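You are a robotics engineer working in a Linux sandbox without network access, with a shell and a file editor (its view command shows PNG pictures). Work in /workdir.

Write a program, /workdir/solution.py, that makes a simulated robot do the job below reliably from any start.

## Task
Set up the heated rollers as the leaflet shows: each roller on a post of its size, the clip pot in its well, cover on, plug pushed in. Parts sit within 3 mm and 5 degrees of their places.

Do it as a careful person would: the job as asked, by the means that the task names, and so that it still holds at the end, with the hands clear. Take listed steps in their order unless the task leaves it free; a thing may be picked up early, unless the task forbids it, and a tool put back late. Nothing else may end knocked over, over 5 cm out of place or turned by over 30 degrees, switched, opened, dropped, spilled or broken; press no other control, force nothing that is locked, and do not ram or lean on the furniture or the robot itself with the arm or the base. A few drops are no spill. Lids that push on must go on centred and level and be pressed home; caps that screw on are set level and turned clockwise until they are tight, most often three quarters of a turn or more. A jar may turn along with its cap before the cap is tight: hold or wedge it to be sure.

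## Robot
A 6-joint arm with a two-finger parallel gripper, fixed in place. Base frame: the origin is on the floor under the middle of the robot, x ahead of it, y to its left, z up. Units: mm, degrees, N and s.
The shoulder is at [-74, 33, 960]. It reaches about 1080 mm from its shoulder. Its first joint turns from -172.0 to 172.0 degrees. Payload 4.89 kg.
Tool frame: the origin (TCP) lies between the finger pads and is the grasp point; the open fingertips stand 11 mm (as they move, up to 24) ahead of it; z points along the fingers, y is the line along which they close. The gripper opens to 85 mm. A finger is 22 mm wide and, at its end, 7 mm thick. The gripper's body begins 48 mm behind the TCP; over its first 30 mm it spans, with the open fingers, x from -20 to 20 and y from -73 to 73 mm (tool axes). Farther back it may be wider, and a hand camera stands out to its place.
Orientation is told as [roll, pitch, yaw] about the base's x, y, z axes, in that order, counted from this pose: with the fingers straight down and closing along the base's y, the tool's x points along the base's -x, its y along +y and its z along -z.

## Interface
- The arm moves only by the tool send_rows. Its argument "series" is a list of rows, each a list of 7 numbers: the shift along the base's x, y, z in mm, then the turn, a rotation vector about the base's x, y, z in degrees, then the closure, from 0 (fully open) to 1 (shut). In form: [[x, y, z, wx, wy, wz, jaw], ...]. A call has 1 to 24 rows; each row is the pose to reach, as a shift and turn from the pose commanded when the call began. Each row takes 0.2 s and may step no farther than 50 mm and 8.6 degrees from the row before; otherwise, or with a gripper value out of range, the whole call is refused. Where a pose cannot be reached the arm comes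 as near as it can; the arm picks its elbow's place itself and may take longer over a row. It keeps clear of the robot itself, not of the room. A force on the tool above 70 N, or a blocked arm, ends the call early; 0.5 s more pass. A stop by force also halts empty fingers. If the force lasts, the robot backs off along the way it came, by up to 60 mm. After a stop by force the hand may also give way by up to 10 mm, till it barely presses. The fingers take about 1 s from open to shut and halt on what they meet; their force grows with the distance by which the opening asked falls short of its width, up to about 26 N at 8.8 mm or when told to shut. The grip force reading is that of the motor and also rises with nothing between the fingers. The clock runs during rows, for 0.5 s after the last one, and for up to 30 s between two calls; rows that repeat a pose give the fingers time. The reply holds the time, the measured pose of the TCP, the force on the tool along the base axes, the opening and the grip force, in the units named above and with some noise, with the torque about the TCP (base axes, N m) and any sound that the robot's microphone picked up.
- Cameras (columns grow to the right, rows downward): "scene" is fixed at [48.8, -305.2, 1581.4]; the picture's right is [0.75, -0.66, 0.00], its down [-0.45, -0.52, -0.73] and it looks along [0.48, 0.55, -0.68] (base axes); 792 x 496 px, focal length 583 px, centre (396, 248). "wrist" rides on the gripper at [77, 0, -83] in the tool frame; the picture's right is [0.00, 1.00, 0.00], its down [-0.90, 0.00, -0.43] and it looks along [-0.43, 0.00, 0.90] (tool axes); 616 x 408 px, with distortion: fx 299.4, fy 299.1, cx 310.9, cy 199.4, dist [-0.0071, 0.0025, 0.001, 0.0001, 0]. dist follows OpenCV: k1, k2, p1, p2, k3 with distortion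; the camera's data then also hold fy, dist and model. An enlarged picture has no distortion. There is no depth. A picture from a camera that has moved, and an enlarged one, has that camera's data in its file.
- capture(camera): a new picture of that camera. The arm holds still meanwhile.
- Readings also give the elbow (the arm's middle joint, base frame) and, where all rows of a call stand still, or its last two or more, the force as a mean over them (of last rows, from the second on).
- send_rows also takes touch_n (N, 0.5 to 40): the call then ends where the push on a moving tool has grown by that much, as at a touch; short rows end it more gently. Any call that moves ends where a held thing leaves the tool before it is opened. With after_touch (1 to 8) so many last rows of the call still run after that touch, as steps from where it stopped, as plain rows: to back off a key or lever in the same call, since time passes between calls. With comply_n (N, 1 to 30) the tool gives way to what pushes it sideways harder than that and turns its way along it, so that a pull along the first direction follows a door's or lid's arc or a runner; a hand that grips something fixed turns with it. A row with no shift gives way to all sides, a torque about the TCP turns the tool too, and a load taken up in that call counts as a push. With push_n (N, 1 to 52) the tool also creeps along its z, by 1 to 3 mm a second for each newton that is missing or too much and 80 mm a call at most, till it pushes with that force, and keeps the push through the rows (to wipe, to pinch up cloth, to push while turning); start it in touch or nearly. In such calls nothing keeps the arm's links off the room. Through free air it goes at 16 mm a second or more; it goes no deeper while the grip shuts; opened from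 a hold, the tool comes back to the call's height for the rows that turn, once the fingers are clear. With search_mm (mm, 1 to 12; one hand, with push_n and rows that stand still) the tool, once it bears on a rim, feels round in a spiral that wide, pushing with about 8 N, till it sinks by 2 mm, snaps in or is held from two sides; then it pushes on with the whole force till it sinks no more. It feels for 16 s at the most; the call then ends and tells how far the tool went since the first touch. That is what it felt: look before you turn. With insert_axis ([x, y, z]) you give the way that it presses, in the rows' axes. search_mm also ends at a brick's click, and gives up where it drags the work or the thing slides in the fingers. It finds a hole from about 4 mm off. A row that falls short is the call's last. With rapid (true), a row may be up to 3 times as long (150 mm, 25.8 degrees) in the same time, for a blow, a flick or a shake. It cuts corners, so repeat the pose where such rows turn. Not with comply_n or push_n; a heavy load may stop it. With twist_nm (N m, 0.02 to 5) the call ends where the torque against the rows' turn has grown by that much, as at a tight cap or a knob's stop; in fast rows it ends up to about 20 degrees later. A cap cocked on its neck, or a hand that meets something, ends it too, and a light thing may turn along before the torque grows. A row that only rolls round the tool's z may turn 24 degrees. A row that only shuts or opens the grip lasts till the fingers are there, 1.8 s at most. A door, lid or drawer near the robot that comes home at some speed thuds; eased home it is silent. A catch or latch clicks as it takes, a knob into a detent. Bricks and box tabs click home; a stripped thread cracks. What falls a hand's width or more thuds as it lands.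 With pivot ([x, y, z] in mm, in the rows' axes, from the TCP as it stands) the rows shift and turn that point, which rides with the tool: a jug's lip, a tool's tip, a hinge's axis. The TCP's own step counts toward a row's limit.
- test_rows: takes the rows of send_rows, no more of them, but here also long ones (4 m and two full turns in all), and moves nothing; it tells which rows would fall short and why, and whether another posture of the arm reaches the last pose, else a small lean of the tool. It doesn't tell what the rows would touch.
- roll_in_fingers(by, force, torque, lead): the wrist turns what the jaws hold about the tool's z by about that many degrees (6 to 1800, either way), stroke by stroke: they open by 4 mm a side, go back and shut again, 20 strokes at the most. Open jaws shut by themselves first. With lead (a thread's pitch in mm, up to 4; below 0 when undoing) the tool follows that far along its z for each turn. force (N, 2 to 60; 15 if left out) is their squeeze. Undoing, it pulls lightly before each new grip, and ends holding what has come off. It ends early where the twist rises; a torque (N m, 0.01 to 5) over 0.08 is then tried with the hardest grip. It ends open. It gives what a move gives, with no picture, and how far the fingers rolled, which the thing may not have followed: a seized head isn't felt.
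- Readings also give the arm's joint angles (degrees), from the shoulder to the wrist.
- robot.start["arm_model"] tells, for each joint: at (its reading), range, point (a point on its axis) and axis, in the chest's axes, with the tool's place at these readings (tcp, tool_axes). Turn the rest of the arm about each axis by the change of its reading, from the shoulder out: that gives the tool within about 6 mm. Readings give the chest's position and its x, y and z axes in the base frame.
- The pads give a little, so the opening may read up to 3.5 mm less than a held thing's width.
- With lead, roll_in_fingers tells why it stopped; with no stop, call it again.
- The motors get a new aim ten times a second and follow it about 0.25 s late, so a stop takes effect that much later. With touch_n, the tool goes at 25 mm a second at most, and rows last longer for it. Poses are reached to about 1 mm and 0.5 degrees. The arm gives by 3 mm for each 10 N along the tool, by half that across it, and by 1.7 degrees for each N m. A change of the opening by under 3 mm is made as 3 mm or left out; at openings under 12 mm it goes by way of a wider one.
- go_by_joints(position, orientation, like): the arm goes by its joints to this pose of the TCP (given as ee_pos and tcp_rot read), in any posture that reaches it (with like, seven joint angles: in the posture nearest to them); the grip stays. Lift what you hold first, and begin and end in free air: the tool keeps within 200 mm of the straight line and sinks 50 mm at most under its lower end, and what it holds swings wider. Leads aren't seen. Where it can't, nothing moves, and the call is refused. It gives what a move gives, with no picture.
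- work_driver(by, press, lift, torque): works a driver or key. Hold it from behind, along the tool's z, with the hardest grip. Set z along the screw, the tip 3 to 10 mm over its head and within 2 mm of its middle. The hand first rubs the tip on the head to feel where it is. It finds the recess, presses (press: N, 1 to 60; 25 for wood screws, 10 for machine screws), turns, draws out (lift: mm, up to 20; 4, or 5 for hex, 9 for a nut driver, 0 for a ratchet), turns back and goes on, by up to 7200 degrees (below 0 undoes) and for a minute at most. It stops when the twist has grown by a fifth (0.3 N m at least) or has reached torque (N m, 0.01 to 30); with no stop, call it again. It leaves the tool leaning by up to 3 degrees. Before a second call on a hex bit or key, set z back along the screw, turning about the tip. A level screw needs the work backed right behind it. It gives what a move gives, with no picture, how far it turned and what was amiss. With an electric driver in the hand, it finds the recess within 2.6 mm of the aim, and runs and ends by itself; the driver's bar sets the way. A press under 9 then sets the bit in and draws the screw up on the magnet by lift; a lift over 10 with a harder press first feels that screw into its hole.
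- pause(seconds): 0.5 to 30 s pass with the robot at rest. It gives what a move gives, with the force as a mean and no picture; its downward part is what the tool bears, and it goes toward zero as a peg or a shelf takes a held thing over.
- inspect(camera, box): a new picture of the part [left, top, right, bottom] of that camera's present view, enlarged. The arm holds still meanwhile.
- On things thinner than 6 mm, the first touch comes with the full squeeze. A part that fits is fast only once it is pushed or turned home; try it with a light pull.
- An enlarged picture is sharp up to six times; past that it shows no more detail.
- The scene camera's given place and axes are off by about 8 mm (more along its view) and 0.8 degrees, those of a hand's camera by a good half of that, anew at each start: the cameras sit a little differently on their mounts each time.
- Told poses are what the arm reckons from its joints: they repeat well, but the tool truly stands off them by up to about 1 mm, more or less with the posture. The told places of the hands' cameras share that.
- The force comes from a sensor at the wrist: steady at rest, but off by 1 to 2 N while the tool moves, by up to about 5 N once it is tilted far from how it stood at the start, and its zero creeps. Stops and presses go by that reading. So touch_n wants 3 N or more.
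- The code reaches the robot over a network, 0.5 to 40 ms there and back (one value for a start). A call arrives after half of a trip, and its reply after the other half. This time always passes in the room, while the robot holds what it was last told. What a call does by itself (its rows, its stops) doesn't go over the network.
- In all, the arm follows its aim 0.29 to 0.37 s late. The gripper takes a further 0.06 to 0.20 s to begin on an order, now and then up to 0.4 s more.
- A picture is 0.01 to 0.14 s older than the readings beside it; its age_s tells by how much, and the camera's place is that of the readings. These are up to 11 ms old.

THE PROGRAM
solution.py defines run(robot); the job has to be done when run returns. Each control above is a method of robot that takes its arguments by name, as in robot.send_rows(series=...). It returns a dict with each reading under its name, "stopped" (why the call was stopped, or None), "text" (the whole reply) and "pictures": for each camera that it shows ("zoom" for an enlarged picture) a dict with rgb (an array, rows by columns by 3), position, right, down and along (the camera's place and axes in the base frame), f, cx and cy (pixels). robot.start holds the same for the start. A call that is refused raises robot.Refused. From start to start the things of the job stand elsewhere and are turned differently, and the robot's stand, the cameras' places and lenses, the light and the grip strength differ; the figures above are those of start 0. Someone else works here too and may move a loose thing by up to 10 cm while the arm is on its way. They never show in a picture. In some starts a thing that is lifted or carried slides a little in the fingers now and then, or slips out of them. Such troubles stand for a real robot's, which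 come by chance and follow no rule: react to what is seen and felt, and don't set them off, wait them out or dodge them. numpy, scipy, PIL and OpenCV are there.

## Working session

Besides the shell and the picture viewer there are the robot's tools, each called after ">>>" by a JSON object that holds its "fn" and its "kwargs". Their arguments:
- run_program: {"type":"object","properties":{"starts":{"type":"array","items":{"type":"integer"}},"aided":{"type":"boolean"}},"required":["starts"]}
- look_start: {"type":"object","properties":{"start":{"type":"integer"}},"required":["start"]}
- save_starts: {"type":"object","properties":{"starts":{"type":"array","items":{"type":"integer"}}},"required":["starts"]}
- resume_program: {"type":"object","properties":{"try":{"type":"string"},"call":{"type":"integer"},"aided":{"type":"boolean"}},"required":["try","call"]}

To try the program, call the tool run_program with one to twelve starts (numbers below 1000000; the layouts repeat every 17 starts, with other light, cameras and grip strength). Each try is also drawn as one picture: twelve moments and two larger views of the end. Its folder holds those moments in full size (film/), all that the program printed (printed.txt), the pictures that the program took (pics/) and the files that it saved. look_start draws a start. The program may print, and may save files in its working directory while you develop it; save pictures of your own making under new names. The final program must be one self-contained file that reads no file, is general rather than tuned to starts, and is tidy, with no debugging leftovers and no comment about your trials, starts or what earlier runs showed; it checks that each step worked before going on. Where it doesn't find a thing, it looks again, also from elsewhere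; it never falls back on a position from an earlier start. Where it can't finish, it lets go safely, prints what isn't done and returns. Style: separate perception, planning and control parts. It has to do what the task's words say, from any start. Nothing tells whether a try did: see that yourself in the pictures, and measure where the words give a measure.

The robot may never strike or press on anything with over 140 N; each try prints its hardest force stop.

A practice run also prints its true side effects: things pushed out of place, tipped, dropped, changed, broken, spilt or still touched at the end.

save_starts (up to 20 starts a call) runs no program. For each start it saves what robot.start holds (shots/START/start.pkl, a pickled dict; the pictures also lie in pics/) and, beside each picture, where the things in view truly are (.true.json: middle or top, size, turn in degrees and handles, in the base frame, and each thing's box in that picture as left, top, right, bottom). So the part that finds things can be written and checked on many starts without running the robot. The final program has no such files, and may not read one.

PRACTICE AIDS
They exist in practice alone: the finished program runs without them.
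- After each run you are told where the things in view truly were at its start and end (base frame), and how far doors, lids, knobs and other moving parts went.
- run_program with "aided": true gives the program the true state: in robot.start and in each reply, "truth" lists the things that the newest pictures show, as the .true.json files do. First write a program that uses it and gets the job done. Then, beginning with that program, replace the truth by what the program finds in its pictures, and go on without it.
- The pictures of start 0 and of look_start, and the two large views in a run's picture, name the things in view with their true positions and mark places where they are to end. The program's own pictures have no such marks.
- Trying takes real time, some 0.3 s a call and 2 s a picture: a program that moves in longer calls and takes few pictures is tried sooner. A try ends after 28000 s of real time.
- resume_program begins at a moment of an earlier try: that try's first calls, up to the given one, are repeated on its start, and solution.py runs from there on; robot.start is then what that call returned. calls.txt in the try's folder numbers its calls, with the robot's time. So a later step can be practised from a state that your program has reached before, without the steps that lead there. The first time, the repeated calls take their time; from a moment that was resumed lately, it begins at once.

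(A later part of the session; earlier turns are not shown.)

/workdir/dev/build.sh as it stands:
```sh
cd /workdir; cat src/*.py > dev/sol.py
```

```bash
cd /workdir && cat src/a_head.py src/b_geometry.py src/c1_view.py src/c2_heater.py
```

```text
"""Sets up a heated roller set: rollers on their posts, clip pot, cover, plug.

The file has five parts: the sizes of the things, geometry, perception, planning, and control
with the job itself. Lengths are in mm, angles in degrees, poses are 4 x 4 matrices.
"""
import copy
import itertools
import math
from collections import Counter
from contextlib import suppress
from dataclasses import dataclass, field, replace
from functools import cache, cached_property, partial

import cv2
import numpy as np
from scipy.spatial.transform import Rotation

# ======================================================================================
# The things
# ======================================================================================


@dataclass(frozen=True)
class Kind:
    """A kind of cylindrical part. Its frame: origin in the middle, z toward its top."""
    name: str
    count: int
    radius: float
    length: float
    hue: float
    hue_range: float
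    saturation: float  # the least that still counts as its colour
    tint: tuple  # a mix of red, green and blue that is higher on it than on wood or grey


LARGE = Kind("large roller", 4, 19.0, 62.0, 283.0, 36.0, 0.20, (0.5, -1.0, 0.5))
MEDIUM = Kind("medium roller", 4, 16.0, 62.0, 345.0, 25.0, 0.26, (0.5, -1.0, 0.5))
SMALL = Kind("small roller", 4, 12.5, 62.0, 160.0, 42.0, 0.22, (-1.0, 0.5, 0.5))
POT = Kind("clip pot", 1, 22.5, 60.0, 48.0, 16.0, 0.55, (0.0, 0.73, -1.0))
KINDS = (LARGE, MEDIUM, SMALL, POT)  # in the leaflet's order

RING_WIDTH = 4.0  # of the white rings at a roller's ends
LABEL = (-12.7, 10.0)  # where the pot's white label begins and ends along its axis

# Heater frame: origin on the table under its middle, x toward the well, y toward the large posts.
HEATER_HALF = (145.0, 78.0)
LEDGE_HEIGHT = 49.5
DECK_HALF = (141.2, 74.0)
DECK_HEIGHT = 58.0
DECK_EDGE_HEIGHT = 56.3
DECK_GREY = (1.055, 1.0, 1.045)  # red, green and blue
POST_HEIGHT = 107.0
POST_COLUMNS = (55.2, -0.8, -56.8, -112.8)
POST_ROWS = {LARGE: 46.3, MEDIUM: -2.7, SMALL: -47.6}
POST_TOP_RADII = {LARGE: 9.0, MEDIUM: 6.0, SMALL: 3.0}
WELL = (108.6, 0.0, 50.0)
INLET = (145.0, 30.0, 24.0)
INLET_HALF = (9.9, 5.3)


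@dataclass(frozen=True)
class Seat:
    """Where the middle of a part of this kind belongs, in the heater's frame."""
    kind: Kind
    place: tuple


SEATS = (*(Seat(kind, (x, y, DECK_HEIGHT + kind.length / 2))
           for kind, y in POST_ROWS.items() for x in POST_COLUMNS),
         Seat(POT, (*WELL[:2], WELL[2] + POT.length / 2)))

# Cover frame: origin in the middle of its rim, x along the handle.
COVER_HALF = (145.0, 78.0)
COVER_HEIGHT = 78.5
HANDLE_HALF = (35.0, 8.0, 12.25)

# Plug frame: origin in the middle of its body, x toward the nose.
PLUG_HALF = (15.0, 12.0, 8.5)
NOSE_HALF = (6.25, 8.5, 4.2)
NOSE_LENGTH = 13.0

MAT_HALF = (135.0, 130.0)
MAT_HEIGHT = 8.0

# Leaflet frame: origin in the middle of its foot, y the way it leans.
LEAFLET_SIZE = (420.0, 297.0)
LEAFLET_LEAN = 25.5

USUAL_TABLE_HEIGHT = 740.0  # only where the search begins; the height is then measured

FULL_OPENING = 85.0


class Trouble(Exception):
    """A step did not work; the job looks again and goes on from what it finds."""


class GiveUp(Exception):
    """The job cannot be finished."""


# ======================================================================================
# Geometry
# ======================================================================================

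X, Y, Z = np.eye(3)


def unit(v):
    v = np.asarray(v, float)
    return v / np.maximum(np.linalg.norm(v, axis=-1, keepdims=True), 1e-12)


def angle_between(a, b):
    return math.degrees(math.acos(np.clip(unit(a) @ unit(b), -1, 1)))


def wrap(angle):
    return (angle + 180) % 360 - 180


def ramp(value, nought, one):
    return np.clip((value - nought) / (one - nought), 0, 1)


def turn(vector):
    """The rotation matrix of a rotation vector in degrees."""
    return Rotation.from_rotvec(np.radians(vector)).as_matrix()


def turn_vector(rotation):
    return np.degrees(Rotation.from_matrix(rotation).as_rotvec())


def turn_onto(a, b):
    """The least rotation that takes direction a to direction b."""
    axis = np.cross(a, b)
    if np.linalg.norm(axis) < 1e-9:
        axis = np.cross(a, X if abs(a[0]) < 0.9 else Y)
    return turn(unit(axis) * angle_between(a, b))


def frame(position=(0, 0, 0), rotation=None):
    pose = np.eye(4)
    pose[:3, 3] = position
    if rotation is not None:
        pose[:3, :3] = rotation
    return pose


def level(position, yaw):
    return frame(position, turn(Z * yaw))


def bearing_of(direction):
    return math.degrees(math.atan2(direction[1], direction[0]))


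def yaw_of(pose):
    return bearing_of(pose[:3, 0])


def inverse(pose):
    return frame(-pose[:3, :3].T @ pose[:3, 3], pose[:3, :3].T)


def carry(pose, points):
    return np.asarray(points, float) @ pose[:3, :3].T + pose[:3, 3]


def shifted(pose, shift):
    return frame(pose[:3, 3] + shift, pose[:3, :3])


def nudged(pose, step):
    """The pose after a shift and a turn (six numbers) along and about its own axes."""
    return pose @ frame(step[:3], turn(step[3:6]))


def gap(a, b):
    """The distance and the angle between two poses."""
    return (np.linalg.norm(a[:3, 3] - b[:3, 3]),
            np.linalg.norm(turn_vector(a[:3, :3].T @ b[:3, :3])))


def ring(radius, height=0.0, count=24):
    a = np.arange(count) * 2 * np.pi / count
    return np.stack([radius * np.cos(a), radius * np.sin(a), np.full(count, float(height))], 1)


def lattice(xs, ys, zs):
    return np.array(list(itertools.product(xs, ys, zs)), float)


POINTING_DOWN = np.diag([-1.0, 1.0, -1.0])


def tool_rotation(yaw, pitch=0.0):
    """Fingers down; with a positive pitch the fingertips swing toward the camera's side."""
    return turn(Z * yaw) @ turn(Y * pitch) @ POINTING_DOWN


def fingertip_reach(opening):
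    """How far the fingertips stand ahead of the TCP."""
    return math.sqrt(57 ** 2 - (opening / 2 - 5.5) ** 2) - 32.4


def finger_balls(opening):
    """Points on the two fingers, as rows of x, y, z and radius in the tool's frame."""
    inner, tip = opening / 2, fingertip_reach(opening)
    across = np.linspace(-11, 11, 5)
    points = np.concatenate([
        lattice(across, (inner, inner + 7.5), (tip,)),
        lattice(across, (inner, inner + 14.5), tip - np.linspace(6.5, 38, 5)),
        lattice((-11, 11), (inner + 7,), tip - np.linspace(6.5, 38, 5))])
    points = np.concatenate([points, points * (1, -1, 1)])
    return np.column_stack([points, np.zeros(len(points))])


def body_balls(opening):
    """Balls that fill the linkages, the palm, the housing and the hand camera."""
    inner, tip = opening / 2, fingertip_reach(opening)
    balls = []

    def bar(start, end, xs, radius, count):
        for t, x, sign in itertools.product(np.linspace(0, 1, count), xs, (1, -1)):
            y, z = np.add(start, t * np.subtract(end, start))
            balls.append((x, sign * y, z, radius))

    bar((inner + 8, tip - 45), (13, -80), (-13, 0, 13), 7, 4)
    bar((inner + 25, tip - 51), (58 + inner / 10, -68 - inner / 2), (-8, 8), 7.5, 5)
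    bar((inner + 17, tip - 47), (inner + 17, tip - 47), (-8, 8), 7, 1)
    bar((8, -60), (32, -80), (-9, 9), 12, 3)
    balls += [(*p, 12) for p in ring(29, -100, 12)]
    balls += [(0, 0, z, 43) for z in (-130, -160)]
    balls += [(82, 0, -100, 25), (55, 0, -115, 14), (-43, 9, -103, 20), (-43, -9, -103, 20)]
    return np.array(balls, float)


def hand_balls(opening):
    return np.concatenate([finger_balls(opening), body_balls(opening)])


@dataclass(eq=False)
class Box:
    pose: np.ndarray
    half: tuple

    @property
    def extent(self):
        return float(np.linalg.norm(self.half))

    def distance(self, points):
        q = np.abs((points - self.pose[:3, 3]) @ self.pose[:3, :3]) - self.half
        return np.linalg.norm(np.maximum(q, 0), axis=-1) + np.minimum(q.max(-1), 0)

    def corners(self, margin=0.0):
        return carry(self.pose, lattice(*[(1, -1)] * 3) * np.add(self.half, margin))


@dataclass(eq=False)
class Cylinder:
    pose: np.ndarray
    radius: float
    length: float

    @property
    def extent(self):
        return math.hypot(self.radius, self.length / 2)

    def distance(self, points):
        q = (points - self.pose[:3, 3]) @ self.pose[:3, :3]
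        out = np.hypot(q[..., 0], q[..., 1]) - self.radius
        over = np.abs(q[..., 2]) - self.length / 2
        return (np.hypot(np.maximum(out, 0), np.maximum(over, 0))
                + np.minimum(np.maximum(out, over), 0))

    def corners(self, margin=0.0):
        return carry(self.pose, np.concatenate([
            ring(self.radius + margin, end * (self.length / 2 + margin)) for end in (1, -1)]))


@dataclass(eq=False)
class Part:
    """A roller or the pot, where it was last seen."""
    kind: Kind
    pose: np.ndarray
    score: float = 1.0  # the share of its outline that was found
    top_evidence: float = math.inf  # the area (mm²) that told its top from its bottom
    examined: bool = False  # from close by
    shuffles: int = 0  # how often in a row it was put aside without being set up or laid down

    @property
    def centre(self):
        return self.pose[:3, 3]

    @property
    def axis(self):
        return self.pose[:3, 2]

    @property
    def top(self):
        return self.centre + self.axis * self.kind.length / 2

    @property
    def tilt(self):
        return angle_between(self.axis, Z)

    @property
    def well_known(self):
        return self.examined or (self.tilt < 1 and self.score > 0.5 and self.top_evidence > 150)

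    @property
    def solid(self):
        return Cylinder(self.pose, self.kind.radius, self.kind.length)


def axis_frame(centre, axis):
    return frame(centre, turn_onto(Z, unit(axis)))


def cover_shell(pose):
    return Box(pose @ frame(Z * COVER_HEIGHT / 2), (*COVER_HALF, COVER_HEIGHT / 2))


def cover_handle(pose):
    return Box(pose @ frame(Z * (COVER_HEIGHT + HANDLE_HALF[2])), HANDLE_HALF)


# ======================================================================================
# Perception
# ======================================================================================

class Mount:
    """What is learnt of a camera: its shift and turn from where it is said to be, and the gains
    that take out its colour cast."""

    def __init__(self):
        self.error = np.zeros(6)
        self.gains = np.ones(3)


class View:
    """One picture and the camera that took it."""

    def __init__(self, picture, mount, tool=None, opening=None):
        axes = np.stack([picture["right"], picture["down"], picture["along"]], 1)
        self.told = frame(picture["position"], Rotation.from_matrix(axes).as_matrix())
        self.mount, self.tool, self.opening = mount, tool, opening
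        self.focal = np.array([picture["f"], picture.get("fy", picture["f"])], float)
        self.centre = np.array([picture["cx"], picture["cy"]], float) - 0.5
        self.distortion = np.array(picture.get("dist", np.zeros(5)), float)
        balanced = np.minimum(picture["rgb"] * mount.gains, 255).astype(np.float32)
        self.image = cv2.GaussianBlur(balanced, (0, 0), 0.7)
        self.size = np.array(self.image.shape[1::-1])
        self._cached = (None, None)

    @property
    def pose(self):
        key = self.mount.error.tobytes()
        if key != self._cached[0]:
            self._cached = (key, nudged(self.told, self.mount.error))
        return self._cached[1]

    @property
    def eye(self):
        return self.pose[:3, 3]

    def project(self, points):
        local = (np.asarray(points) - self.eye) @ self.pose[:3, :3]
        depth = np.maximum(local[..., 2], 1e-3)
        x, y = np.clip(local[..., 0] / depth, -3, 3), np.clip(local[..., 1] / depth, -3, 3)
        k1, k2, p1, p2, k3 = self.distortion
        r = np.minimum(x * x + y * y, 2.5)
        gain = 1 + r * (k1 + r * (k2 + r * k3))
        return np.stack([x * gain + 2 * p1 * x * y + p2 * (r + 2 * x * x),
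                         y * gain + 2 * p2 * x * y + p1 * (r + 2 * y * y)],
                        -1) * self.focal + self.centre

    def on_level(self, pixels, height):
        """Where the rays through these pixels meet the level plane at this height."""
        flat = (np.asarray(pixels, float) - self.centre) / self.focal
        flat = cv2.undistortPoints(flat.reshape(-1, 1, 2), np.eye(3), self.distortion)[:, 0]
        rays = np.column_stack([flat, np.ones(len(flat))]) @ self.pose[:3, :3].T
        return self.eye + rays * ((height - self.eye[2]) / np.minimum(rays[:, 2:], -1e-3))

    def scale(self, point):
        """Pixels to the millimetre at this point."""
        return self.focal[0] / max((point - self.eye) @ self.pose[:3, 2], 1.0)

    @staticmethod
    def sample(layer, pixels):
        flat = np.ascontiguousarray(pixels, np.float32).reshape(-1, 2)
        rows = -(-len(flat) // 1024)
        padded = np.resize(flat, (rows, 1024, 2))
        values = cv2.remap(layer, padded, None, cv2.INTER_LINEAR)
        return values.reshape(rows * 1024, -1)[:len(flat)].reshape(
            pixels.shape[:-1] + layer.shape[2:])

    @cached_property
    def clear(self):
        """1 where the picture shows the room, 0 on the hand's own fingers and at the border."""
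        mask = np.ones(self.image.shape[:2], np.uint8)
        if self.tool is not None:
            fingers = carry(self.tool, finger_balls(self.opening)[:, :3])
            for finger in np.split(self.project(fingers), 2):
                cv2.fillConvexPoly(mask, cv2.convexHull(finger.astype(np.int32)), 0)
            for *place, radius in body_balls(self.opening):
                if place[2] > -85:
                    point = carry(self.tool, place)
                    cv2.circle(mask, tuple(self.project(point).astype(int).tolist()),
                               int(1.4 * radius * self.scale(point)), 0, -1)
        margin = 2 * round(self.focal[0] / 150) + 1
        mask = cv2.erode(mask, np.ones((margin, margin)))
        mask[[0, -1]] = mask[:, [0, -1]] = 0
        return mask.astype(np.float32)

    @cached_property
    def hsv(self):
        return cv2.split(cv2.cvtColor(self.image / 255, cv2.COLOR_RGB2HSV))

    def with_hue(self, kind):
        return ramp(np.abs(wrap(self.hsv[0] - kind.hue)), kind.hue_range + 4, kind.hue_range - 4)

    @cached_property
    def colours(self):
        """For each kind of part, how surely each pixel has its colour."""
        _, saturation, value = self.hsv
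        lit = ramp(value, 0.06, 0.1) * self.clear
        return {kind: lit * self.with_hue(kind) * ramp(saturation - kind.saturation, -0.05, 0.05)
                for kind in KINDS}

    def glare(self, kind):
        """How surely each pixel is so bright that it may have lost this kind's colour."""
        _, saturation, value = self.hsv
        return ramp(value, 0.82, 0.92) * np.maximum(self.with_hue(kind), ramp(saturation, 0.15, 0.1))

    def unmasked(self):
< truncated lines 439-512 >
...                              max(3, round(2 * core[axis] / spacing))))
        return Outline.join(lines)

    @staticmethod
    def join(outlines):
        return Outline(*(np.concatenate(arrays) for arrays in zip(*(
            (o.points, o.along, o.outward, o.rise) for o in outlines))))

    def only(self, keep):
        return Outline(self.points[keep], self.along[keep], self.outward[keep], self.rise[keep])

    def moved(self, pose):
        return Outline(carry(pose, self.points), self.along @ pose[:3, :3].T,
                       self.outward @ pose[:3, :3].T, self.rise)


BRIGHTER = np.ones(3) / 3
WARMER = np.array([0.7, 0.0, -0.7])
LESS_VIOLET = np.array([0.0, 1.2, -1.2])


@dataclass(eq=False)
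class Edges:
    """Where the points of an outline were found in one view."""
    view: View
    points: np.ndarray
    pixels: np.ndarray
    normals: np.ndarray
    weight: float
    sought: int

    def errors(self, pose):
        """In pixels of the plain picture, however much this one is enlarged."""
        apart = self.view.project(carry(pose, self.points)) - self.pixels
        return (apart * self.normals).sum(1) * self.weight


def find_edges(view, outline, pose, reach, least=4.0):
    """Looks across each point of the outline, so many plain pixels each way, for its edge."""
    placed = outline.moved(pose)
    pixels = view.project(placed.points)
    along = unit(view.project(placed.points + 0.1 * placed.along) - pixels)
    normals = np.stack([along[:, 1], -along[:, 0]], 1)
    out = view.project(placed.points + 0.1 * placed.outward) - pixels
    normals *= np.where((normals * out).sum(1) < 0, -1, 1)[:, None]
    zoom = max(1.0, view.focal[0] / 450)
    offsets = np.arange(-math.ceil(2 * reach * zoom) - 2, math.ceil(2 * reach * zoom) + 3) / 2
    probes = pixels[:, None] + normals[:, None] * offsets[:, None]
    profile = (view.sample(view.image, probes) * placed.rise[:, None]).sum(2)
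    slope = profile[:, 2:] - profile[:, :-2]
    slope *= view.sample(view.clear, probes)[:, 1:-1] > 0.99
    before, here, after = slope[:, :-2], slope[:, 1:-1], slope[:, 2:]
    nearness = 1 - 0.5 * (offsets[2:-2] / offsets[-2]) ** 2
    peaks = np.where((here >= before) & (here >= after), here * nearness, 0)
    rows, best = np.arange(len(pixels)), peaks.argmax(1)
    before, here, after = before[rows, best], here[rows, best], after[rows, best]
    fraction = 0.25 * (before - after) / np.minimum(before - 2 * here + after, -1e-6)
    found = pixels + normals * (offsets[best + 2] + np.clip(fraction, -0.5, 0.5))[:, None]
    visible = view.sample(view.clear, pixels) > 0.99
    good = visible & (peaks[rows, best] > least / zoom)
    return Edges(view, outline.points[good], found[good], normals[good], 1 / zoom,
                 int(visible.sum()))


def solve_robustly(errors, count, spread):
    """The step that makes the errors least; errors far beyond the spread count for little."""
    step = np.zeros(count)
    for _ in range(4):
        now = errors(step)
        slopes = np.stack([errors(step + 1e-3 * axis) - now for axis in np.eye(count)], 1) / 1e-3
        change = np.zeros(count)
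        for _ in range(5):
            weighted = slopes.T / (1 + ((now + slopes @ change) / spread) ** 2)
            weighted[:, -count:] = slopes.T[:, -count:]
            change = -np.linalg.solve(weighted @ slopes, weighted @ now)
        step += change
        if np.abs(change).max() < 0.02:
            break
    return step


def fit_outline(views, outline_of, pose, leeway, reaches, pivot=None):
    """Moves the pose until the outline lies on the edges in the views.

    The leeway tells how far the pose may be off (0: not at all) along and about its own axes,
    or those of the pivot. Gives the pose and the share of the outline that was found on edges.
    """
    if pivot is not None:
        offset = inverse(pivot) @ pose
        pivot, share = fit_outline(
            views, lambda view, at: outline_of(view, at @ offset).moved(offset), pivot, leeway,
            reaches)
        return pivot @ offset, share
    leeway = np.asarray(leeway, float)
    free = np.flatnonzero(leeway)
    spread_out = np.eye(6)[free]
    start, step = pose, np.zeros(len(free))
    for reach in reaches:
        edges = [find_edges(view, outline_of(view, pose), pose, reach) for view in views]

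        def errors(change):
            moved = nudged(start, (step + change) @ spread_out)
            return np.concatenate([*(e.errors(moved) for e in edges),
                                   (step + change) / leeway[free]])

        step = step + solve_robustly(errors, len(free), max(0.3, reach / 5))
        pose = nudged(start, step @ spread_out)
    hits = sum((np.abs(e.errors(pose)) < 0.8).sum() for e in edges)
    return pose, hits / max(sum(e.sought for e in edges), 12)


class Plan:
    """A level square of the room, drawn from above."""

    def __init__(self, centre, half, step):
        self.step = step
        self.xs = centre[0] + np.arange(-half, half + step / 2, step)
        self.ys = centre[1] + np.arange(-half, half + step / 2, step)

    def draw(self, view, layer, height):
        """The layer of a view as it falls on the plane at this height, and where it is seen."""
        pixels = view.project(np.stack(np.broadcast_arrays(self.xs, self.ys[:, None], height), -1))
        return view.sample(layer, pixels), view.sample(view.clear, pixels) > 0.99

    def slopes(self, view, layer, height, full):
        """The layer's slope along x and y, scaled so that a rise by `full` counts about 1."""
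        drawn, seen = self.draw(view, layer, height)
        drawn = cv2.GaussianBlur(drawn, (0, 0), 0.8)
        slope = np.stack(np.gradient(drawn)[::-1], -1) * 3 / full
        slope /= np.sqrt(1 + (slope ** 2).sum(-1, keepdims=True))
        return slope * cv2.erode(seen.astype(np.uint8), np.ones((5, 5)))[..., None]

    def gather(self, layer, offsets, weights):
        """For each place, the weighted mean of the layer's values at these offsets from it."""
        cells = np.round(offsets[:, :2] / self.step).astype(int)
        pad = np.abs(cells).max()
        padded = np.pad(layer, ((pad, pad), (pad, pad), (0, 0))).astype(np.float32)
        planes = [np.ascontiguousarray(plane) for plane in padded.transpose(2, 0, 1)]
        total = np.zeros(layer.shape[:2], np.float32)
        rows, columns = total.shape
        for (x, y), weight in zip(cells + pad, weights):
            for plane, share in zip(planes, weight):
                total += np.float32(share) * plane[y:y + rows, x:x + columns]
        return total / len(offsets)

    def along_outline(self, slopes, outline):
        return self.gather(slopes, outline.points, outline.outward[:, :2])

    def best(self, score_at, yaws, height, count=1, apart=60.0):
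        """The best few level poses, each with its score, that lie apart from one another."""
        best = np.full((len(self.ys), len(self.xs)), -np.inf)
        best_yaw = np.zeros(best.shape)
        for yaw in yaws:
            score = score_at(level((0, 0, 0), yaw))
            best_yaw[score > best] = yaw
            best = np.maximum(best, score)
        found = []
        for _ in range(count):
            row, column = np.unravel_index(best.argmax(), best.shape)
            x, y = self.xs[column], self.ys[row]
            found.append((level((x, y, height), best_yaw[row, column]), float(best[row, column])))
            best[np.hypot(self.xs - x, self.ys[:, None] - y) < apart] = -np.inf
        return found


def contrast_across(views, layer_of, outline, poses, offset, full):
    """For each pose: how well a layer rises across the outline, from -1 to 1."""
    turned = poses[:, :3, :3].transpose(0, 2, 1)
    sides = [(outline.points + side * offset * outline.outward) @ turned + poses[:, None, :3, 3]
             for side in (1, -1)]
    total, count = np.zeros((2, len(poses)))
    for view in views:
        sigma = max(0.5, 0.4 * offset * view.scale(sides[0][0, 0]))
        layer = np.dstack([cv2.GaussianBlur(layer_of(view), (0, 0), min(sigma, 10)), view.clear])
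        outside, inside = (view.sample(layer, view.project(points)) for points in sides)
        seen = np.minimum(outside[..., 1], inside[..., 1]) > 0.99
        total += (np.tanh((outside[..., 0] - inside[..., 0]) / full) * seen).sum(1)
        count += seen.sum(1)
    return total / np.maximum(count, len(outline.points) * 0.6)


def poses_about(pose, xs, ys, yaws):
    grid = lattice(xs, ys, yaws)
    poses = np.tile(np.eye(4), (len(grid), 1, 1))
    poses[:, :2, 3], poses[:, :3, :3] = grid[:, :2], turn(grid[:, 2:] * Z)
    return pose @ poses


def span(reach, step):
    return np.arange(-reach, reach + step / 2, step)


def warmth(view):
    """High on wood, low on what is white, grey or clear."""
    return np.log((view.image[..., 0] + 12) / (view.image[..., 2] + 12))


def lightness(view):
    return np.log(view.image.mean(2) + 12)


def post_tops():
    return [(np.array([x, y, POST_HEIGHT]), POST_TOP_RADII[kind])
            for kind, y in POST_ROWS.items() for x in POST_COLUMNS]


def deck_outline(spacing=8.0):
    return Outline.rectangle(Z * DECK_EDGE_HEIGHT, DECK_HALF, 12, BRIGHTER, spacing)


def heater_outline(view, pose):
    """The dark deck, down to the ledge on the sides that face the camera, and the post tops."""
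    deck = deck_outline()
    facing = ((carry(inverse(pose), view.eye) - deck.points) * deck.outward).sum(1) > 0
    deck.points[facing, 2] = LEDGE_HEIGHT
    return Outline.join([deck] + [Outline.circle(centre, radius, -BRIGHTER, 12)
                                  for centre, radius in post_tops()])


def inlet_outline():
    end_face = frame(INLET, np.stack([Y, Z, X], 1))
    return Outline.rectangle(np.zeros(3), INLET_HALF, 1.5, BRIGHTER, 1.5).moved(end_face)


def fit_heater(view, heater, taken, covered, leeway=(3, 3, 0, 0, 0, 1.5), reaches=(9, 4, 2, 1.5)):
    """Fits the heater with parts in the taken seats. Under the cover its deck is left out."""
    hidden = view.covered_by([Part(s.kind, heater @ frame(s.place)).solid for s in taken], 3.0)
    pieces = [Outline.circle(seat.place + Z * seat.kind.length / 2, seat.kind.radius - RING_WIDTH,
                             BRIGHTER, 12) for seat in taken if seat.kind is not POT]
    if unit(carry(inverse(heater), view.eye) - INLET)[0] > 0.3:
        pieces.append(inlet_outline())

    def outline_of(view, pose):
        bare = heater_outline(view, pose)
        shown = view.sample(hidden, view.project(carry(pose, bare.points))) == 0
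        return Outline.join([bare.only(shown & (not covered)), *pieces])

    return fit_outline([view], outline_of, heater, leeway, reaches)


def finger_outline(view, pose):
    """The pads of the fully open fingers, in the tool's frame."""
    lines = []
    for side in (1, -1):
        lines += [Outline.line((-8, 43.1 * side, 10.9), (4, 43.1 * side, 10.9), Z, BRIGHTER, 12),
                  Outline.line((-12, 43.1 * side, 6), (-12, 43.1 * side, -14), -X, BRIGHTER, 8),
                  Outline.line((11, 44.1 * side, 8), (11, 44.1 * side, -23), -side * Y,
                               -BRIGHTER, 8),
                  Outline.line((11, 49.2 * side, 1), (11, 49.2 * side, -23), side * Y,
                               -BRIGHTER, 8)]
    return Outline.join(lines)


def search_heater(view, centre, half, yaws, step, count=1):
    """Likely poses of the heater: a dark deck with bright posts on it."""
    plan, light = Plan(centre, half, step), lightness(view)
    edge = plan.slopes(view, light, centre[2] + DECK_EDGE_HEIGHT, 0.4)
    tops = plan.draw(view, light, centre[2] + POST_HEIGHT - 4)[0]
    tops = cv2.GaussianBlur(tops, (0, 0), 3 / step) - cv2.GaussianBlur(tops, (0, 0), 14 / step)
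    tops = np.tanh(tops / 0.2)[..., None]
    deck = deck_outline(20.0)
    posts = np.array([place for place, _ in post_tops()])

    def score_at(pose):
        return (0.65 * plan.along_outline(edge, deck.moved(pose))
                + 0.35 * plan.gather(tops, carry(pose, posts), np.ones((len(posts), 1))))

    return plan.best(score_at, yaws, centre[2], count)


def find_heater(view, centre, half, yaws, taken=(), covered=False, rise=0.0):
    """The heater about this place in a close view, or None; it may stand higher by the rise."""
    fits = [fit_heater(view, pose, taken, covered, (10, 10, rise, 0, 0, 5), (5, 3, 2))
            for pose, _ in search_heater(view, centre, half, yaws, 4.0, 3)]
    pose, share = max(fits, key=lambda fit: fit[1])
    return pose if share > 0.45 else None


def balance_colours(views, heater):
    """Sets the camera's gains so that the heater's deck comes out in its own grey."""
    mount = views[0].mount
    points = carry(heater, lattice(span(120, 8), (-66, -25, 20, 66), (DECK_HEIGHT,)))
    colours = np.concatenate([view.sample(view.image, view.project(points))[view.sees(points)]
                              for view in views]) + 1
    gains = np.clip(mount.gains * DECK_GREY / np.median(colours / colours[:, 1:2], 0), 0.85, 1.15)
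    mount.gains = gains / gains.min()


def fingers_in_camera(views):
    """Where the TCP lies in the camera's own frame, told by the open fingers; or None."""
    found = []
    for view in views:
        bare = view.unmasked()
        pose, share = fit_outline([bare], finger_outline, view.tool, (4, 4, 6, 0.4, 0.4, 0.4),
                                  (9, 6, 3, 2, 1.5))
        if share > 0.6:
            found.append(carry(inverse(view.pose), pose[:3, 3]))
    return np.median(found, 0) if found else None


def calibrate(views, guesses):
    """Finds the heater's pose and the hand camera's mount together, from several sides.

    The guesses are the heater's poses as each view alone shows it. The views leave open how
    far along the tool the camera sits; the fingers tell that.
    """
    mount, first = views[0].mount, views[0]
    leeway = np.array([50, 50, 50, 20, 6, 6, 6, 1, 1, 1])
    start, step = guesses[0], np.concatenate([np.zeros(4), mount.error])
    tcp = None

    def apply(values):
        mount.error = values[4:]
        return nudged(start, (*values[:3], 0, 0, values[3]))

    def errors(change):
        pose = apply(step + change)
        known = (step + change) / leeway
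        if tcp is not None:
            known[2] = 30 * carry(inverse(first.tool) @ first.pose, tcp)[2]
        return np.concatenate([*(e.errors(pose) for e in edges), known])

    for stage, reach in enumerate((2.0, 3.0, 2.0, 2.0, 1.5)):
        if stage == 3:
            tcp = fingers_in_camera(views)
        edges = [find_edges(view, heater_outline(view, guess), guess, reach)
                 for view, guess in zip(views, guesses)]
        for spread in (5.0, 1.0, 0.3):
            step = step + solve_robustly(errors, len(step), spread)
        guesses = [apply(step)] * len(views)
    hits = sum((np.abs(e.errors(guesses[0])) < 0.8).sum() for e in edges)
    return guesses[0], hits / max(sum(e.sought for e in edges), 1)
```

```bash
cd /workdir && sed -n 100,190p src/c1_view.py; cat src/f_control.py
```

```text
        """For each kind of part, how surely each pixel has its colour."""
        _, saturation, value = self.hsv
        lit = ramp(value, 0.06, 0.1) * self.clear
        return {kind: lit * self.with_hue(kind) * ramp(saturation - kind.saturation, -0.05, 0.05)
                for kind in KINDS}

    def glare(self, kind):
        """How surely each pixel is so bright that it may have lost this kind's colour."""
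        _, saturation, value = self.hsv
        return ramp(value, 0.82, 0.92) * np.maximum(self.with_hue(kind), ramp(saturation, 0.15, 0.1))

    def unmasked(self):
        """The same view with the fingers left in."""
        other = copy.copy(self)
        other.clear = np.ones_like(self.clear)
        return other

    def hiding(self, solids, margin=2.0):
        """The same view without what these solids cover."""
        other = copy.copy(self)
        other.clear = self.clear * (1 - self.covered_by(solids, margin))
        other.__dict__.pop("colours", None)
        return other

    def covered_by(self, solids, margin):
        mask = np.zeros(self.image.shape[:2], np.uint8)
        for solid in solids:
            corners = solid.corners(margin)
            if np.all((corners - self.eye) @ self.pose[:3, 2] > 0):
                pixels = np.round(self.project(corners)).astype(np.int32)
                cv2.fillConvexPoly(mask, cv2.convexHull(pixels), 1)
        return mask

    def sees(self, points):
        return self.sample(self.clear, self.project(points)) > 0.99


@dataclass(eq=False)
class Outline:
    """Points on a thing's edges in its own frame: the way the edge runs, the way out across
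    it, and the mix of red, green and blue that rises on the way out."""
    points: np.ndarray
    along: np.ndarray
    outward: np.ndarray
    rise: np.ndarray

    @staticmethod
    def of(points, along, outward, rise):
        return Outline(*(np.array(np.broadcast_to(a, np.shape(points)), float)
                         for a in (points, along, outward, rise)))

    @staticmethod
    def line(start, end, outward, rise, count):
        return Outline.of(np.linspace(start, end, count), unit(np.subtract(end, start)),
                          outward, rise)

    @staticmethod
    def circle(centre, radius, rise, count=24):
        spokes = ring(1.0, 0.0, count)
        return Outline.of(centre + radius * spokes, np.cross(Z, spokes), spokes, rise)

    @staticmethod
    def rectangle(centre, half, corner, rise, spacing):
        sides = []
        for out, along in ((X, Y), (-X, Y), (Y, X), (-Y, X)):
            middle = centre + out * (np.abs(out[:2]) @ half)
            reach = along[:2] @ half - corner
            sides.append(Outline.line(middle - reach * along, middle + reach * along, out, rise,
                                      max(3, round(2 * reach / spacing))))
        return Outline.join(sides)

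    @staticmethod
    def box(centre, half, rounding, rise, eye, spacing, corner=0.0):
        """The silhouette of a box with rounded edges; rounder upright corners are left out."""
        core, eye = np.subtract(half, rounding), eye - centre
        lines = [Outline.of(np.zeros((0, 3)), X, Y, rise)]
        for axis, p, q in itertools.product(range(2 if corner else 3), (1, -1), (1, -1)):
            along, first, second = np.roll(np.eye(3), -axis, 0) * np.array([[1], [p], [q]])
            middle = (first + second) * core
            if ((eye - middle) @ first > rounding) != ((eye - middle) @ second > rounding):
                out = unit(np.cross(along, eye - middle))
                out *= np.sign(out @ (first + second))
                middle = centre + middle + rounding * out
                reach = (core[axis] - corner - 0.5) * along
                lines.append(Outline.line(middle - reach, middle + reach, out, rise,
                                          max(3, round(2 * core[axis] / spacing))))
        return Outline.join(lines)

    @staticmethod
    def join(outlines):
        return Outline(*(np.concatenate(arrays) for arrays in zip(*(


# ======================================================================================
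# Control
# ======================================================================================

class Hand:
    """Sends motions to the robot and keeps its latest readings."""

    def __init__(self, robot, kinematics):
        self.robot = robot
        self.kinematics = kinematics
        self.reading = robot.start
        self.closure = 0.0
        self.snapped = False  # the last sound heard was a snap

    @property
    def pose(self):
        turned = Rotation.from_euler("xyz", self.reading["tcp_rot"], degrees=True).as_matrix()
        return frame(self.reading["ee_pos"], turned @ POINTING_DOWN)

    @property
    def opening(self):
        return float(np.clip(self.reading["gripper_width"], 0, FULL_OPENING))

    @property
    def force(self):
        return np.array(self.reading.get("mean force", self.reading["force"]), float)

    def send(self, rows, **options):
        series = [[*map(float, row), self.closure] for row in rows]
        self.reading = self.robot.send_rows(series=series, **options)
        for line in self.reading["text"].splitlines():
            if "heard" in line:
                self.snapped = line.rfind("snap") > line.rfind("pop")
        return self.reading["stopped"]

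    def follow(self, poses, **options):
        """Goes through the poses, one to a row. Returns why it stopped early, or None."""
        base = self.pose
        for first in range(0, len(poses), 21):
            chunk = poses[first:first + 21]
            rows = [[*(pose[:3, 3] - base[:3, 3]), *turn_vector(pose[:3, :3] @ base[:3, :3].T)]
                    for pose in chunk]
            stopped = self.send(rows, **options)
            if stopped:
                return stopped
            if "out of reach" in self.reading["text"]:
                return "out of reach"
            base = chunk[-1]
        return None

    def move(self, *waypoints, step=45.0):
        """Moves through free air, pausing at each waypoint so that no corner is cut."""
        poses, last = [], self.pose
        for pose in waypoints:
            poses += [*self.kinematics.between(last, pose, step, 8.0), pose]
            last = pose
        stopped = self.follow(poses)
        if stopped:
            raise Trouble(f"a move ended early ({stopped})")

    def settle(self, pose, tolerance=0.45):
        """Takes out what is left between the arm's pose and the one asked."""
        for _ in range(3):
            distance, angle = gap(self.pose, pose)
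            if distance < tolerance and angle < 0.3:
                break
            self.move(pose)

    def feel(self, goal, touch, step=5.0):
        """Moves straight toward the goal until it is there or meets a push of so many newtons."""
        poses = [*self.kinematics.between(self.pose, goal, step, 3.0), goal]
        stopped = self.follow(poses, touch_n=touch)
        if stopped and "as much as was asked" not in stopped:
            raise Trouble(f"a move ended early ({stopped})")
        return bool(stopped)

    def nudge(self, shift):
        """Shifts the arm's aim, even against a push, and waits for a steady force reading."""
        stopped = self.send([[*shift, 0, 0, 0]] * 3)
        if stopped:
            raise Trouble(f"a move ended early ({stopped})")

    def press_down(self, goal, drag, most=35.0):
        """Goes down to the goal's height, dragging by so much at each step; then eases off."""
        aim = self.pose
        for _ in range(18):
            left = self.short_of(goal, -Z)
            if left < 0.5 or self.force[2] > most:
                break
            step = drag - Z * min(3.0, left + 1)
            self.nudge(step)
            aim = shifted(aim, step)
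        self.nudge(self.pose[:3, 3] - aim[:3, 3])

    def push_in(self, goal, direction, unloaded, firm=14.0, most=30.0):
        """Pushes toward the goal step by step, until the push is firm after a snap. It gives way to
        the sides, and bears down a little so that the thing pushed against keeps its footing."""
        for _ in range(20):
            force = self.force - unloaded
            push = -force @ direction
            if self.short_of(goal, direction) < 0 or push > (firm if self.snapped else most):
                break
            aside = force - Z * 1.5 + direction * push
            self.nudge(1.5 * direction + np.clip(0.15 * aside, -1, 1))

    def search(self, direction, push=8.0, width=5.0):
        """Feels round on a rim, pushing this way, until the held thing sinks in."""
        self.send([np.zeros(6)] * 2, push_n=push, search_mm=width,
                  insert_axis=[float(v) for v in direction])

    def short_of(self, goal, direction):
        return float((goal[:3, 3] - self.pose[:3, 3]) @ direction)

    def holds(self, width):
        return -4.0 < self.opening - width < 2.5

    def aim_fingers(self, opening):
        """Sets the opening that the fingers take during the next motion."""
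        self.closure = float(np.clip(1 - opening / FULL_OPENING, 0, 1))

    def set_fingers(self, opening):
        self.aim_fingers(opening)
        self.send([np.zeros(6)])

    def picture(self, camera="wrist", box=None):
        if box is None:
            return self.robot.capture(camera=camera)["pictures"][camera]
        return self.robot.inspect(camera=camera, box=[int(v) for v in box])["pictures"]["zoom"]
```

```bash
cd /workdir && cat src/g_scout.py; cat dev/common.py dev/t27.py
```

```text
class Pilot:
    """Takes the hand, with what it holds, along planned routes, and takes pictures."""

    def __init__(self, robot, scene):
        kinematics = Kinematics(robot.start)
        self.hand = Hand(robot, kinematics)
        self.mount = Mount()
        self.lens = View(robot.start["pictures"]["wrist"], self.mount)
        self.planner = Planner(kinematics, inverse(self.hand.pose) @ self.lens.told, scene)
        self.held = None  # the move under way, while its thing is in the fingers

    @property
    def bulk(self):
        """The opening and the load to plan for."""
        if self.held:
            return self.held.grip.width, self.held.load
        return max(self.hand.opening, FULL_OPENING * (1 - self.hand.closure)), NO_LOAD

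    def go(self, route):
        if route is None:
            raise Trouble("there is no free way for the hand")
        self.hand.move(*route)

    def travel(self, goal):
        self.go(self.planner.route(self.hand.pose, goal, *self.bulk))

    def snap(self, point=None, zoom=1.0):
        """A view from where the hand is; with a point, enlarged about that point."""
        box = None
        if point is not None:
            local = carry(inverse(self.hand.pose @ self.planner.camera), point)
            half = self.lens.size / (2 * zoom)
            middle = np.clip(self.lens.centre + self.lens.focal * local[:2] / local[2], half,
                             self.lens.size - half)
            box = [*(middle - half), *(middle + half)]
        return View(self.hand.picture("wrist", box), self.mount, self.hand.pose, self.hand.opening)

    def look_at(self, point, distance, bearing, slant, zoom=None):
        if not self.held:
            self.hand.aim_fingers(FULL_OPENING)
        self.go(self.planner.route_to_view(self.hand.pose, point, distance, bearing, slant,
                                           *self.bulk))
        return self.snap(point, zoom) if zoom else self.snap()


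class Scout:
    """Takes the camera to where it can see, and keeps the scene up to date."""

    # Where to look, one place after the other, in the heater's frame.
    PART_PLACES = ((-320, 30), (-40, -30), (-330, -150), (-400, 150), (0, -170), (-30, 140),
                   (230, 30), (450, -50))
    COVER_PLACES = ((300, 0), (30, 0), (430, 20), (240, 170), (260, -160), (0, -120), (-300, 0))
    PLUG_PLACES = ((220, 110), (270, 0), (420, 20), (240, 170), (260, -160))

    def __init__(self, pilot, scene):
        self.pilot, self.scene = pilot, scene
        self.fresh = False  # nothing was handled since the last survey

    def place(self, x, y, z=0.0):
        return carry(self.scene.heater, (x, y, z))

    def look_from_front(self, point, distance, aside=0.0, slant=20.0):
        return self.pilot.look_at(point, distance, yaw_of(self.scene.heater) - 90 + aside, slant)

    def look_round(self, point):
        return [self.look_from_front(point, *wish) for wish in ((420, 10), (400, 80), (400, -50, 10))]

    # ---- The heater

    def heater_guesses(self):
        """Where the scene camera shows something like the heater; then all round the robot."""
        base = self.pilot.planner.kinematics.origin * (1, 1, 0) + Z * USUAL_TABLE_HEIGHT
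        for _ in range(2):
            view = View(self.pilot.hand.picture("scene"), Mount())
            for pose, _ in search_heater(view, base + X * 240, 900, range(0, 360, 4), 6.0, 3):
                outward = pose[:3, 3] - base
                if 300 < np.linalg.norm(outward) < 950:
                    yield pose if pose[:3, 1] @ outward > 0 else pose @ SPINS[12]
        for bearing in (0, 35, 70, -35, -70):
            yield level(base + turn(Z * bearing) @ X * 580, bearing - 90)

    def locate_heater(self):
        """Finds the heater and the camera's mount. Gives the views that showed it."""
        scene = self.scene
        for scene.heater in self.heater_guesses():
            try:
                views = [self.look_from_front(self.place(0, 0, 70), 390)]
            except Trouble:
                continue
            first = find_heater(views[0], self.place(0, 0), 260, range(0, 360, 4), rise=10)
            if first is None:
                continue
            scene.heater = first
            views += [self.look_from_front(self.place(0, 0, 70), 350, *wish)
                      for wish in ((-80, 30), (80, 10))]
            guesses = [find_heater(view, first[:3, 3], 60, yaw_of(first) + span(8, 4), rise=10)
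                       for view in views]
            if all(guess is not None for guess in guesses):
                scene.heater, share = calibrate(views, guesses)
                if share > 0.55:
                    balance_colours(views, scene.heater)
                    return views
        raise GiveUp("the heater was not found")

    def first_look(self):
        scene = self.scene
        near = self.locate_heater()
        end = self.look_from_front(self.place(270, 0, 50), 450, -20, 15)
        around = self.look_round(self.place(*self.PART_PLACES[0], 35))
        scene.heater, share = calibrate([*near, end, *around], [scene.heater] * 7)
        if share < 0.45:
            raise Trouble("the heater was moved")
        scene.mat = find_mat(around, scene.heater)
        scene.leaflet = find_leaflet(near + around, scene.heater)
        cover, share = search_cover(end, self.place(330, 0), 260)
        scene.loose_cover = cover if share > 0.45 else None
        self.survey(first_views=around)

    def track_heater(self, view):
        """Whether the view shows the heater about where it was. If so, notes just where."""
        scene = self.scene
        pose, share = fit_heater(view, scene.heater, scene.taken, scene.covered)
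        if share > 0.4:
            scene.heater = pose
        return share > 0.4

    def review_heater(self):
        """Looks at the heater from above, and seeks it if it was moved. Gives the view."""
        scene = self.scene
        for distance, aside, slant in ((330, 0, 15), (400, 70, 10), (400, -70, 10), (480, 0, 5)):
            view = self.look_from_front(self.place(0, 0, 70), distance, aside, slant)
            if self.track_heater(view):
                return view
            found = find_heater(view, self.place(0, 0), 200, yaw_of(scene.heater) + span(60, 3),
                                scene.taken, scene.covered)
            if found is not None:
                scene.heater = found
                return view
        raise Trouble("the heater is not to be seen")

    # ---- The rollers and the pot

    def check_seats(self):
        """Forgets the seated parts that two views from above show to be gone."""
        scene, view = self.scene, self.review_heater()
        gone = [seat for seat in scene.taken if is_gone(scene.part_in(seat), view)]
        if gone:
            view = self.look_from_front(self.place(*gone[0].place), 280, 60, 10)
            scene.taken = [seat for seat in scene.taken
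                           if seat not in gone or not is_gone(scene.part_in(seat), view)]

    def survey(self, about=None, first_views=None):
        """Checks the loose parts, beginning about this point, and looks on until none is missing."""
        scene = self.scene
        places = [self.place(*place) for place in self.PART_PLACES]
        if about is not None:
            places.insert(0, about * (1, 1, 0) + Z * scene.table)
        for place in places:
            views, first_views = first_views or self.look_round(place + Z * 35), None
            scene.loose = [part for part in scene.loose if np.linalg.norm(part.centre - place) > 240
                           or verdict_on(part, views, scene.parts) is not False]
            zone = place + lattice(span(320, 8), span(320, 8), (16, 38, 62, 90, 120))
            zone = zone[points_clearance(zone[:, None], np.zeros(1), scene.backdrop()) > 0]
            for kind in filter(scene.missing, KINDS):
                for part in find_parts(kind, views, scene.missing(kind), scene.parts, zone,
                                       scene.table):
                    scene.add(part)
            if not any(map(scene.missing, KINDS)):
                break
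        self.fresh = True

    def examine(self, part):
        """Looks at a part from close by, until it is sure how it lies and which end is its top."""
        scene = self.scene
        side = self.pilot.planner.kinematics.origin - part.centre
        if part.tilt > 5:
            side = part.axis * (-1 if part.tilt < 60 else np.sign(part.axis[:2] @ side[:2]))
        alike = [other for other in scene.parts if other.kind is part.kind and other is not part]
        views, found = [], None
        for aside in (40, -40, 100, -100):
            views.append(self.pilot.look_at(part.centre, 220, bearing_of(side) + aside, 38, 1.6))
            if len(views) > 1:
                found = part_near(Evidence(part.kind, views, alike), part.centre, scene.table)
                if found is None or found.top_evidence > 150:
                    break
        scene.loose.remove(part)
        if found is None:
            raise Trouble(f"a {part.kind.name} is not where it was seen")
        scene.add(replace(found, examined=True, shuffles=part.shuffles))

    def sight_part(self, part):
        """Looks from where the hand is at the part and its neighbours. Gives the part as seen."""
        scene, view = self.scene, self.pilot.snap()
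        near = [other for other in scene.loose if np.linalg.norm(other.centre - part.centre) < 110]
        seen = {other: follow_part(view.hiding(scene.in_front(other, view.eye)), other)
                for other in near}
        verdicts = {other: verdict_on(seen[other], [view], scene.parts) for other in near}
        gone = [other for other in near if verdicts[other] is False and seen[other].score < 0.6]
        if seen[part].score < (0.42 if verdicts[part] else 0.6):
            scene.loose.remove(part)
            raise Trouble(f"a {part.kind.name} is not where it was seen")
        for other in near:
            if other is part or (seen[other].score > 0.6 and verdicts[other]):
                scene.loose[scene.loose.index(other)] = seen[other]
        known = [other.solid for other in scene.parts] + scene.backdrop()[:1]
        if not self.fresh and (gone or stray_colour(view, part.centre, known) > 150):
            raise Trouble("things about the part were moved")
        return seen[part]

    def confirm_part(self, part):
        """Checks that the part just released sits in its seat, and notes that."""
        scene, view = self.scene, self.pilot.snap()
        seen = fit_part(part.kind, [view.hiding(scene.in_front(part, view.eye))], part.pose,
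                        (1.5, 1.5, 3, 2, 2, 0), (4, 2, 1.5))
        if seen.score < 0.45 or gap(seen.pose, part.pose)[0] > 3 or seen.tilt > 4:
            raise Trouble(f"a {part.kind.name} does not sit in its place")
        scene.add(part)

    # ---- The cover and the plug

    def find_cover(self):
        """Looks for the cover; unless it plainly stands on the table, from three sides."""
        scene = self.scene
        places = [self.place(*place) for place in self.COVER_PLACES]
        if scene.loose_cover is not None:
            places.insert(0, scene.loose_cover[:3, 3] * (1, 1, 0) + Z * scene.table)
        for place in places:
            views = [self.look_from_front(place + Z * 50, 420, 0, 15)]
            scene.loose_cover, share = search_cover(views[0], place, 260)
            if share > 0.6 and not scene.cover_over_heater:
                return
            scene.loose_cover = None
            views += [self.look_from_front(place + Z * 100, 380, aside) for aside in (70, -60)]
            pose, share = search_tilted_cover(views, place)
            if share > 0.45:
                scene.loose_cover = pose
                return
        raise Trouble("the cover is not to be seen")

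    def find_plug(self):
        scene = self.scene
        places = [self.place(*place) for place in self.PLUG_PLACES]
        if scene.loose_plug is not None:
            places.insert(0, scene.loose_plug[:3, 3] - Z * PLUG_HALF[2])
        for place in places:
            pose, share = search_plug(self.look_from_front(place, 300, 45, 15), place, 170)
            if share > 0.6:
                scene.loose_plug = pose
                return
        raise Trouble("the plug is not to be seen")

    def sight_thing(self, move, pose):
        """Looks from where the hand is at the cover or the plug. Gives its pose as seen."""
        view = self.pilot.snap()
        seen, share = fit_outline([view], move.handling.outline, pose, (5, 5, 1, 0, 0, 4),
                                  (10, 5, 2.5, 1.5))
        if share < 0.35:
            raise Trouble(f"the {move.handling.name} is not where it was seen")
        return toward_expected(view, seen, pose, move.pick[:3, 3], 2.0)

    def check_hold(self, view, move):
        """Notes how the thing now sits in the fingers; it may have slid or swung between them."""
        pose, share = fit_held(view, move.handling.outline, view.tool @ inverse(move.grip.tool),
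                               move.handling.swing)
        if share < 0.35:
            raise Trouble(f"the {move.handling.name} has shifted in the fingers")
        move.grip = Grip(inverse(pose) @ view.tool, move.grip.width)

    def confirm_cover(self):
        """Checks that the cover just released lies level in its seat, and notes that."""
        scene = self.scene
        pose, share = fit_outline([self.pilot.snap()], cover_outline, scene.cover_seat,
                                  (2, 2, 3, 1, 2, 1), (6, 3, 2))
        distance, angle = gap(pose, scene.cover_seat)
        if share < 0.45 or distance > 4.5 or angle > 1.5 or pose[2, 3] > scene.cover_seat[2, 3] + 2.5:
            scene.loose_cover = scene.cover_seat
            raise Trouble("the cover does not sit in its place")
        scene.covered = True

    def look_at_inlet(self):
        view = self.pilot.look_at(self.place(*INLET) + Z * 40, 290, yaw_of(self.scene.heater) - 25, 38)
        if not self.track_heater(view):
            self.review_heater()
        return view

    def plug_is_in(self):
        """Whether the plug's body is seen to lie against the heater. Notes that."""
        scene, view = self.scene, self.look_at_inlet()
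        pose, share = fit_outline([view], partial(plug_outline, with_nose=False), scene.plug_seat,
                                  (4, 2, 0.3, 0, 0, 3), (6, 3, 1.5))
        scene.plugged = bool(share > 0.35 and gap(pose, scene.plug_seat)[0] < 3)
        return scene.plugged
import os,glob,pickle,time,subprocess
subprocess.run(['bash','/workdir/dev/build.sh'])
from sol import *
np.set_printoptions(precision=2,suppress=True,linewidth=170)
DS=sorted(glob.glob('/workdir/runs/00[89]_start*/data.pkl'),key=lambda p:int(p.split('start')[1].split('/')[0])%17)
def num(p): return int(p.split('start')[1].split('/')[0])
def load(p): return pickle.load(open(p,'rb'))
def mk(s,mount):
    if s['cam']=='scene': return View(s,Mount())
    if 'tool' in s: return View(s,mount,s['tool'],s['opening'])
    return View(s,mount,frame(s['p'],s['R']),s['width'])
def u8(v): return np.ascontiguousarray(np.clip(v.image,0,255).astype(np.uint8))
def dots(im,px,c=(255,0,0),r=8):
    for u in np.reshape(px,(-1,2)):
        if np.abs(u).max()<5000: cv2.circle(im,tuple(np.int32(u*16).tolist()),r,c,-1,cv2.LINE_AA,4)
    return im
def sheet(ims,cols,out='/workdir/pics/a.png',sc=1):
    h=max(i.shape[0] for i in ims); w=max(i.shape[1] for i in ims); W=np.zeros((h*-(-len(ims)//cols),w*cols,3),np.uint8)
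    for k,i in enumerate(ims): W[k//cols*h:k//cols*h+i.shape[0],k%cols*w:k%cols*w+i.shape[1]]=i if i.ndim==3 else i[...,None]
    if sc!=1: W=cv2.resize(W,None,fx=sc,fy=sc,interpolation=cv2.INTER_AREA if sc<1 else cv2.INTER_CUBIC)
    cv2.imwrite(out,W[...,::-1])
def trueH(i):
    import json
    T=json.load(open(f'/workdir/shots/{i}/pics/000_scene.true.json'))['things']; pl=[t for t in T if 'plug' in t['name']][0]
    return level([*pl['centre'][:2],740],pl['yaw']-180)@frame([-220,-149.3,0])
def run(name): 
    D=load(f'/workdir/runs/{name}/data.pkl')
    for s in D['shots']:
        if 'rgb' not in s: s['rgb']=cv2.imdecode(np.frombuffer(s['jpg'],np.uint8),1)
    return D['shots']
def V(s):
    m=Mount(); m.error=s['mount'].copy(); m.gains=s.get('gains',np.ones(3))
    return View(s,Mount()) if s['cam']=='scene' else View(s,m,s['tool'],s['opening'])
def scene_of(s):
    sc=Scene(**s['scene']); sc.loose=[Part(KINDS[k],p) for k,p in s['loose']]; sc.taken=[SEATS[i] for i in s['taken']]; return sc
def draw(v,outline_of,pose,im=None,c=(255,0,0),r=8):
    im=u8(v) if im is None else im
    return dots(im,v.project(carry(pose,outline_of(v,pose).points)),c,r)
from common import *
ims=[]
S=run('018_start251'); sc=scene_of(S[8])
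for s in S[:6]:
    v=V(s); im=u8(v)
    if s['cam']=='wrist': im=draw(v,heater_outline,sc.heater,r=8)
    ims.append(cv2.resize(im,(616,408)))
    print(s['tag'],None if s['scene']['heater'] is None else (s['scene']['heater'][:3,3],yaw_of(s['scene']['heater'])))
sheet(ims,3,sc=0.8)
```

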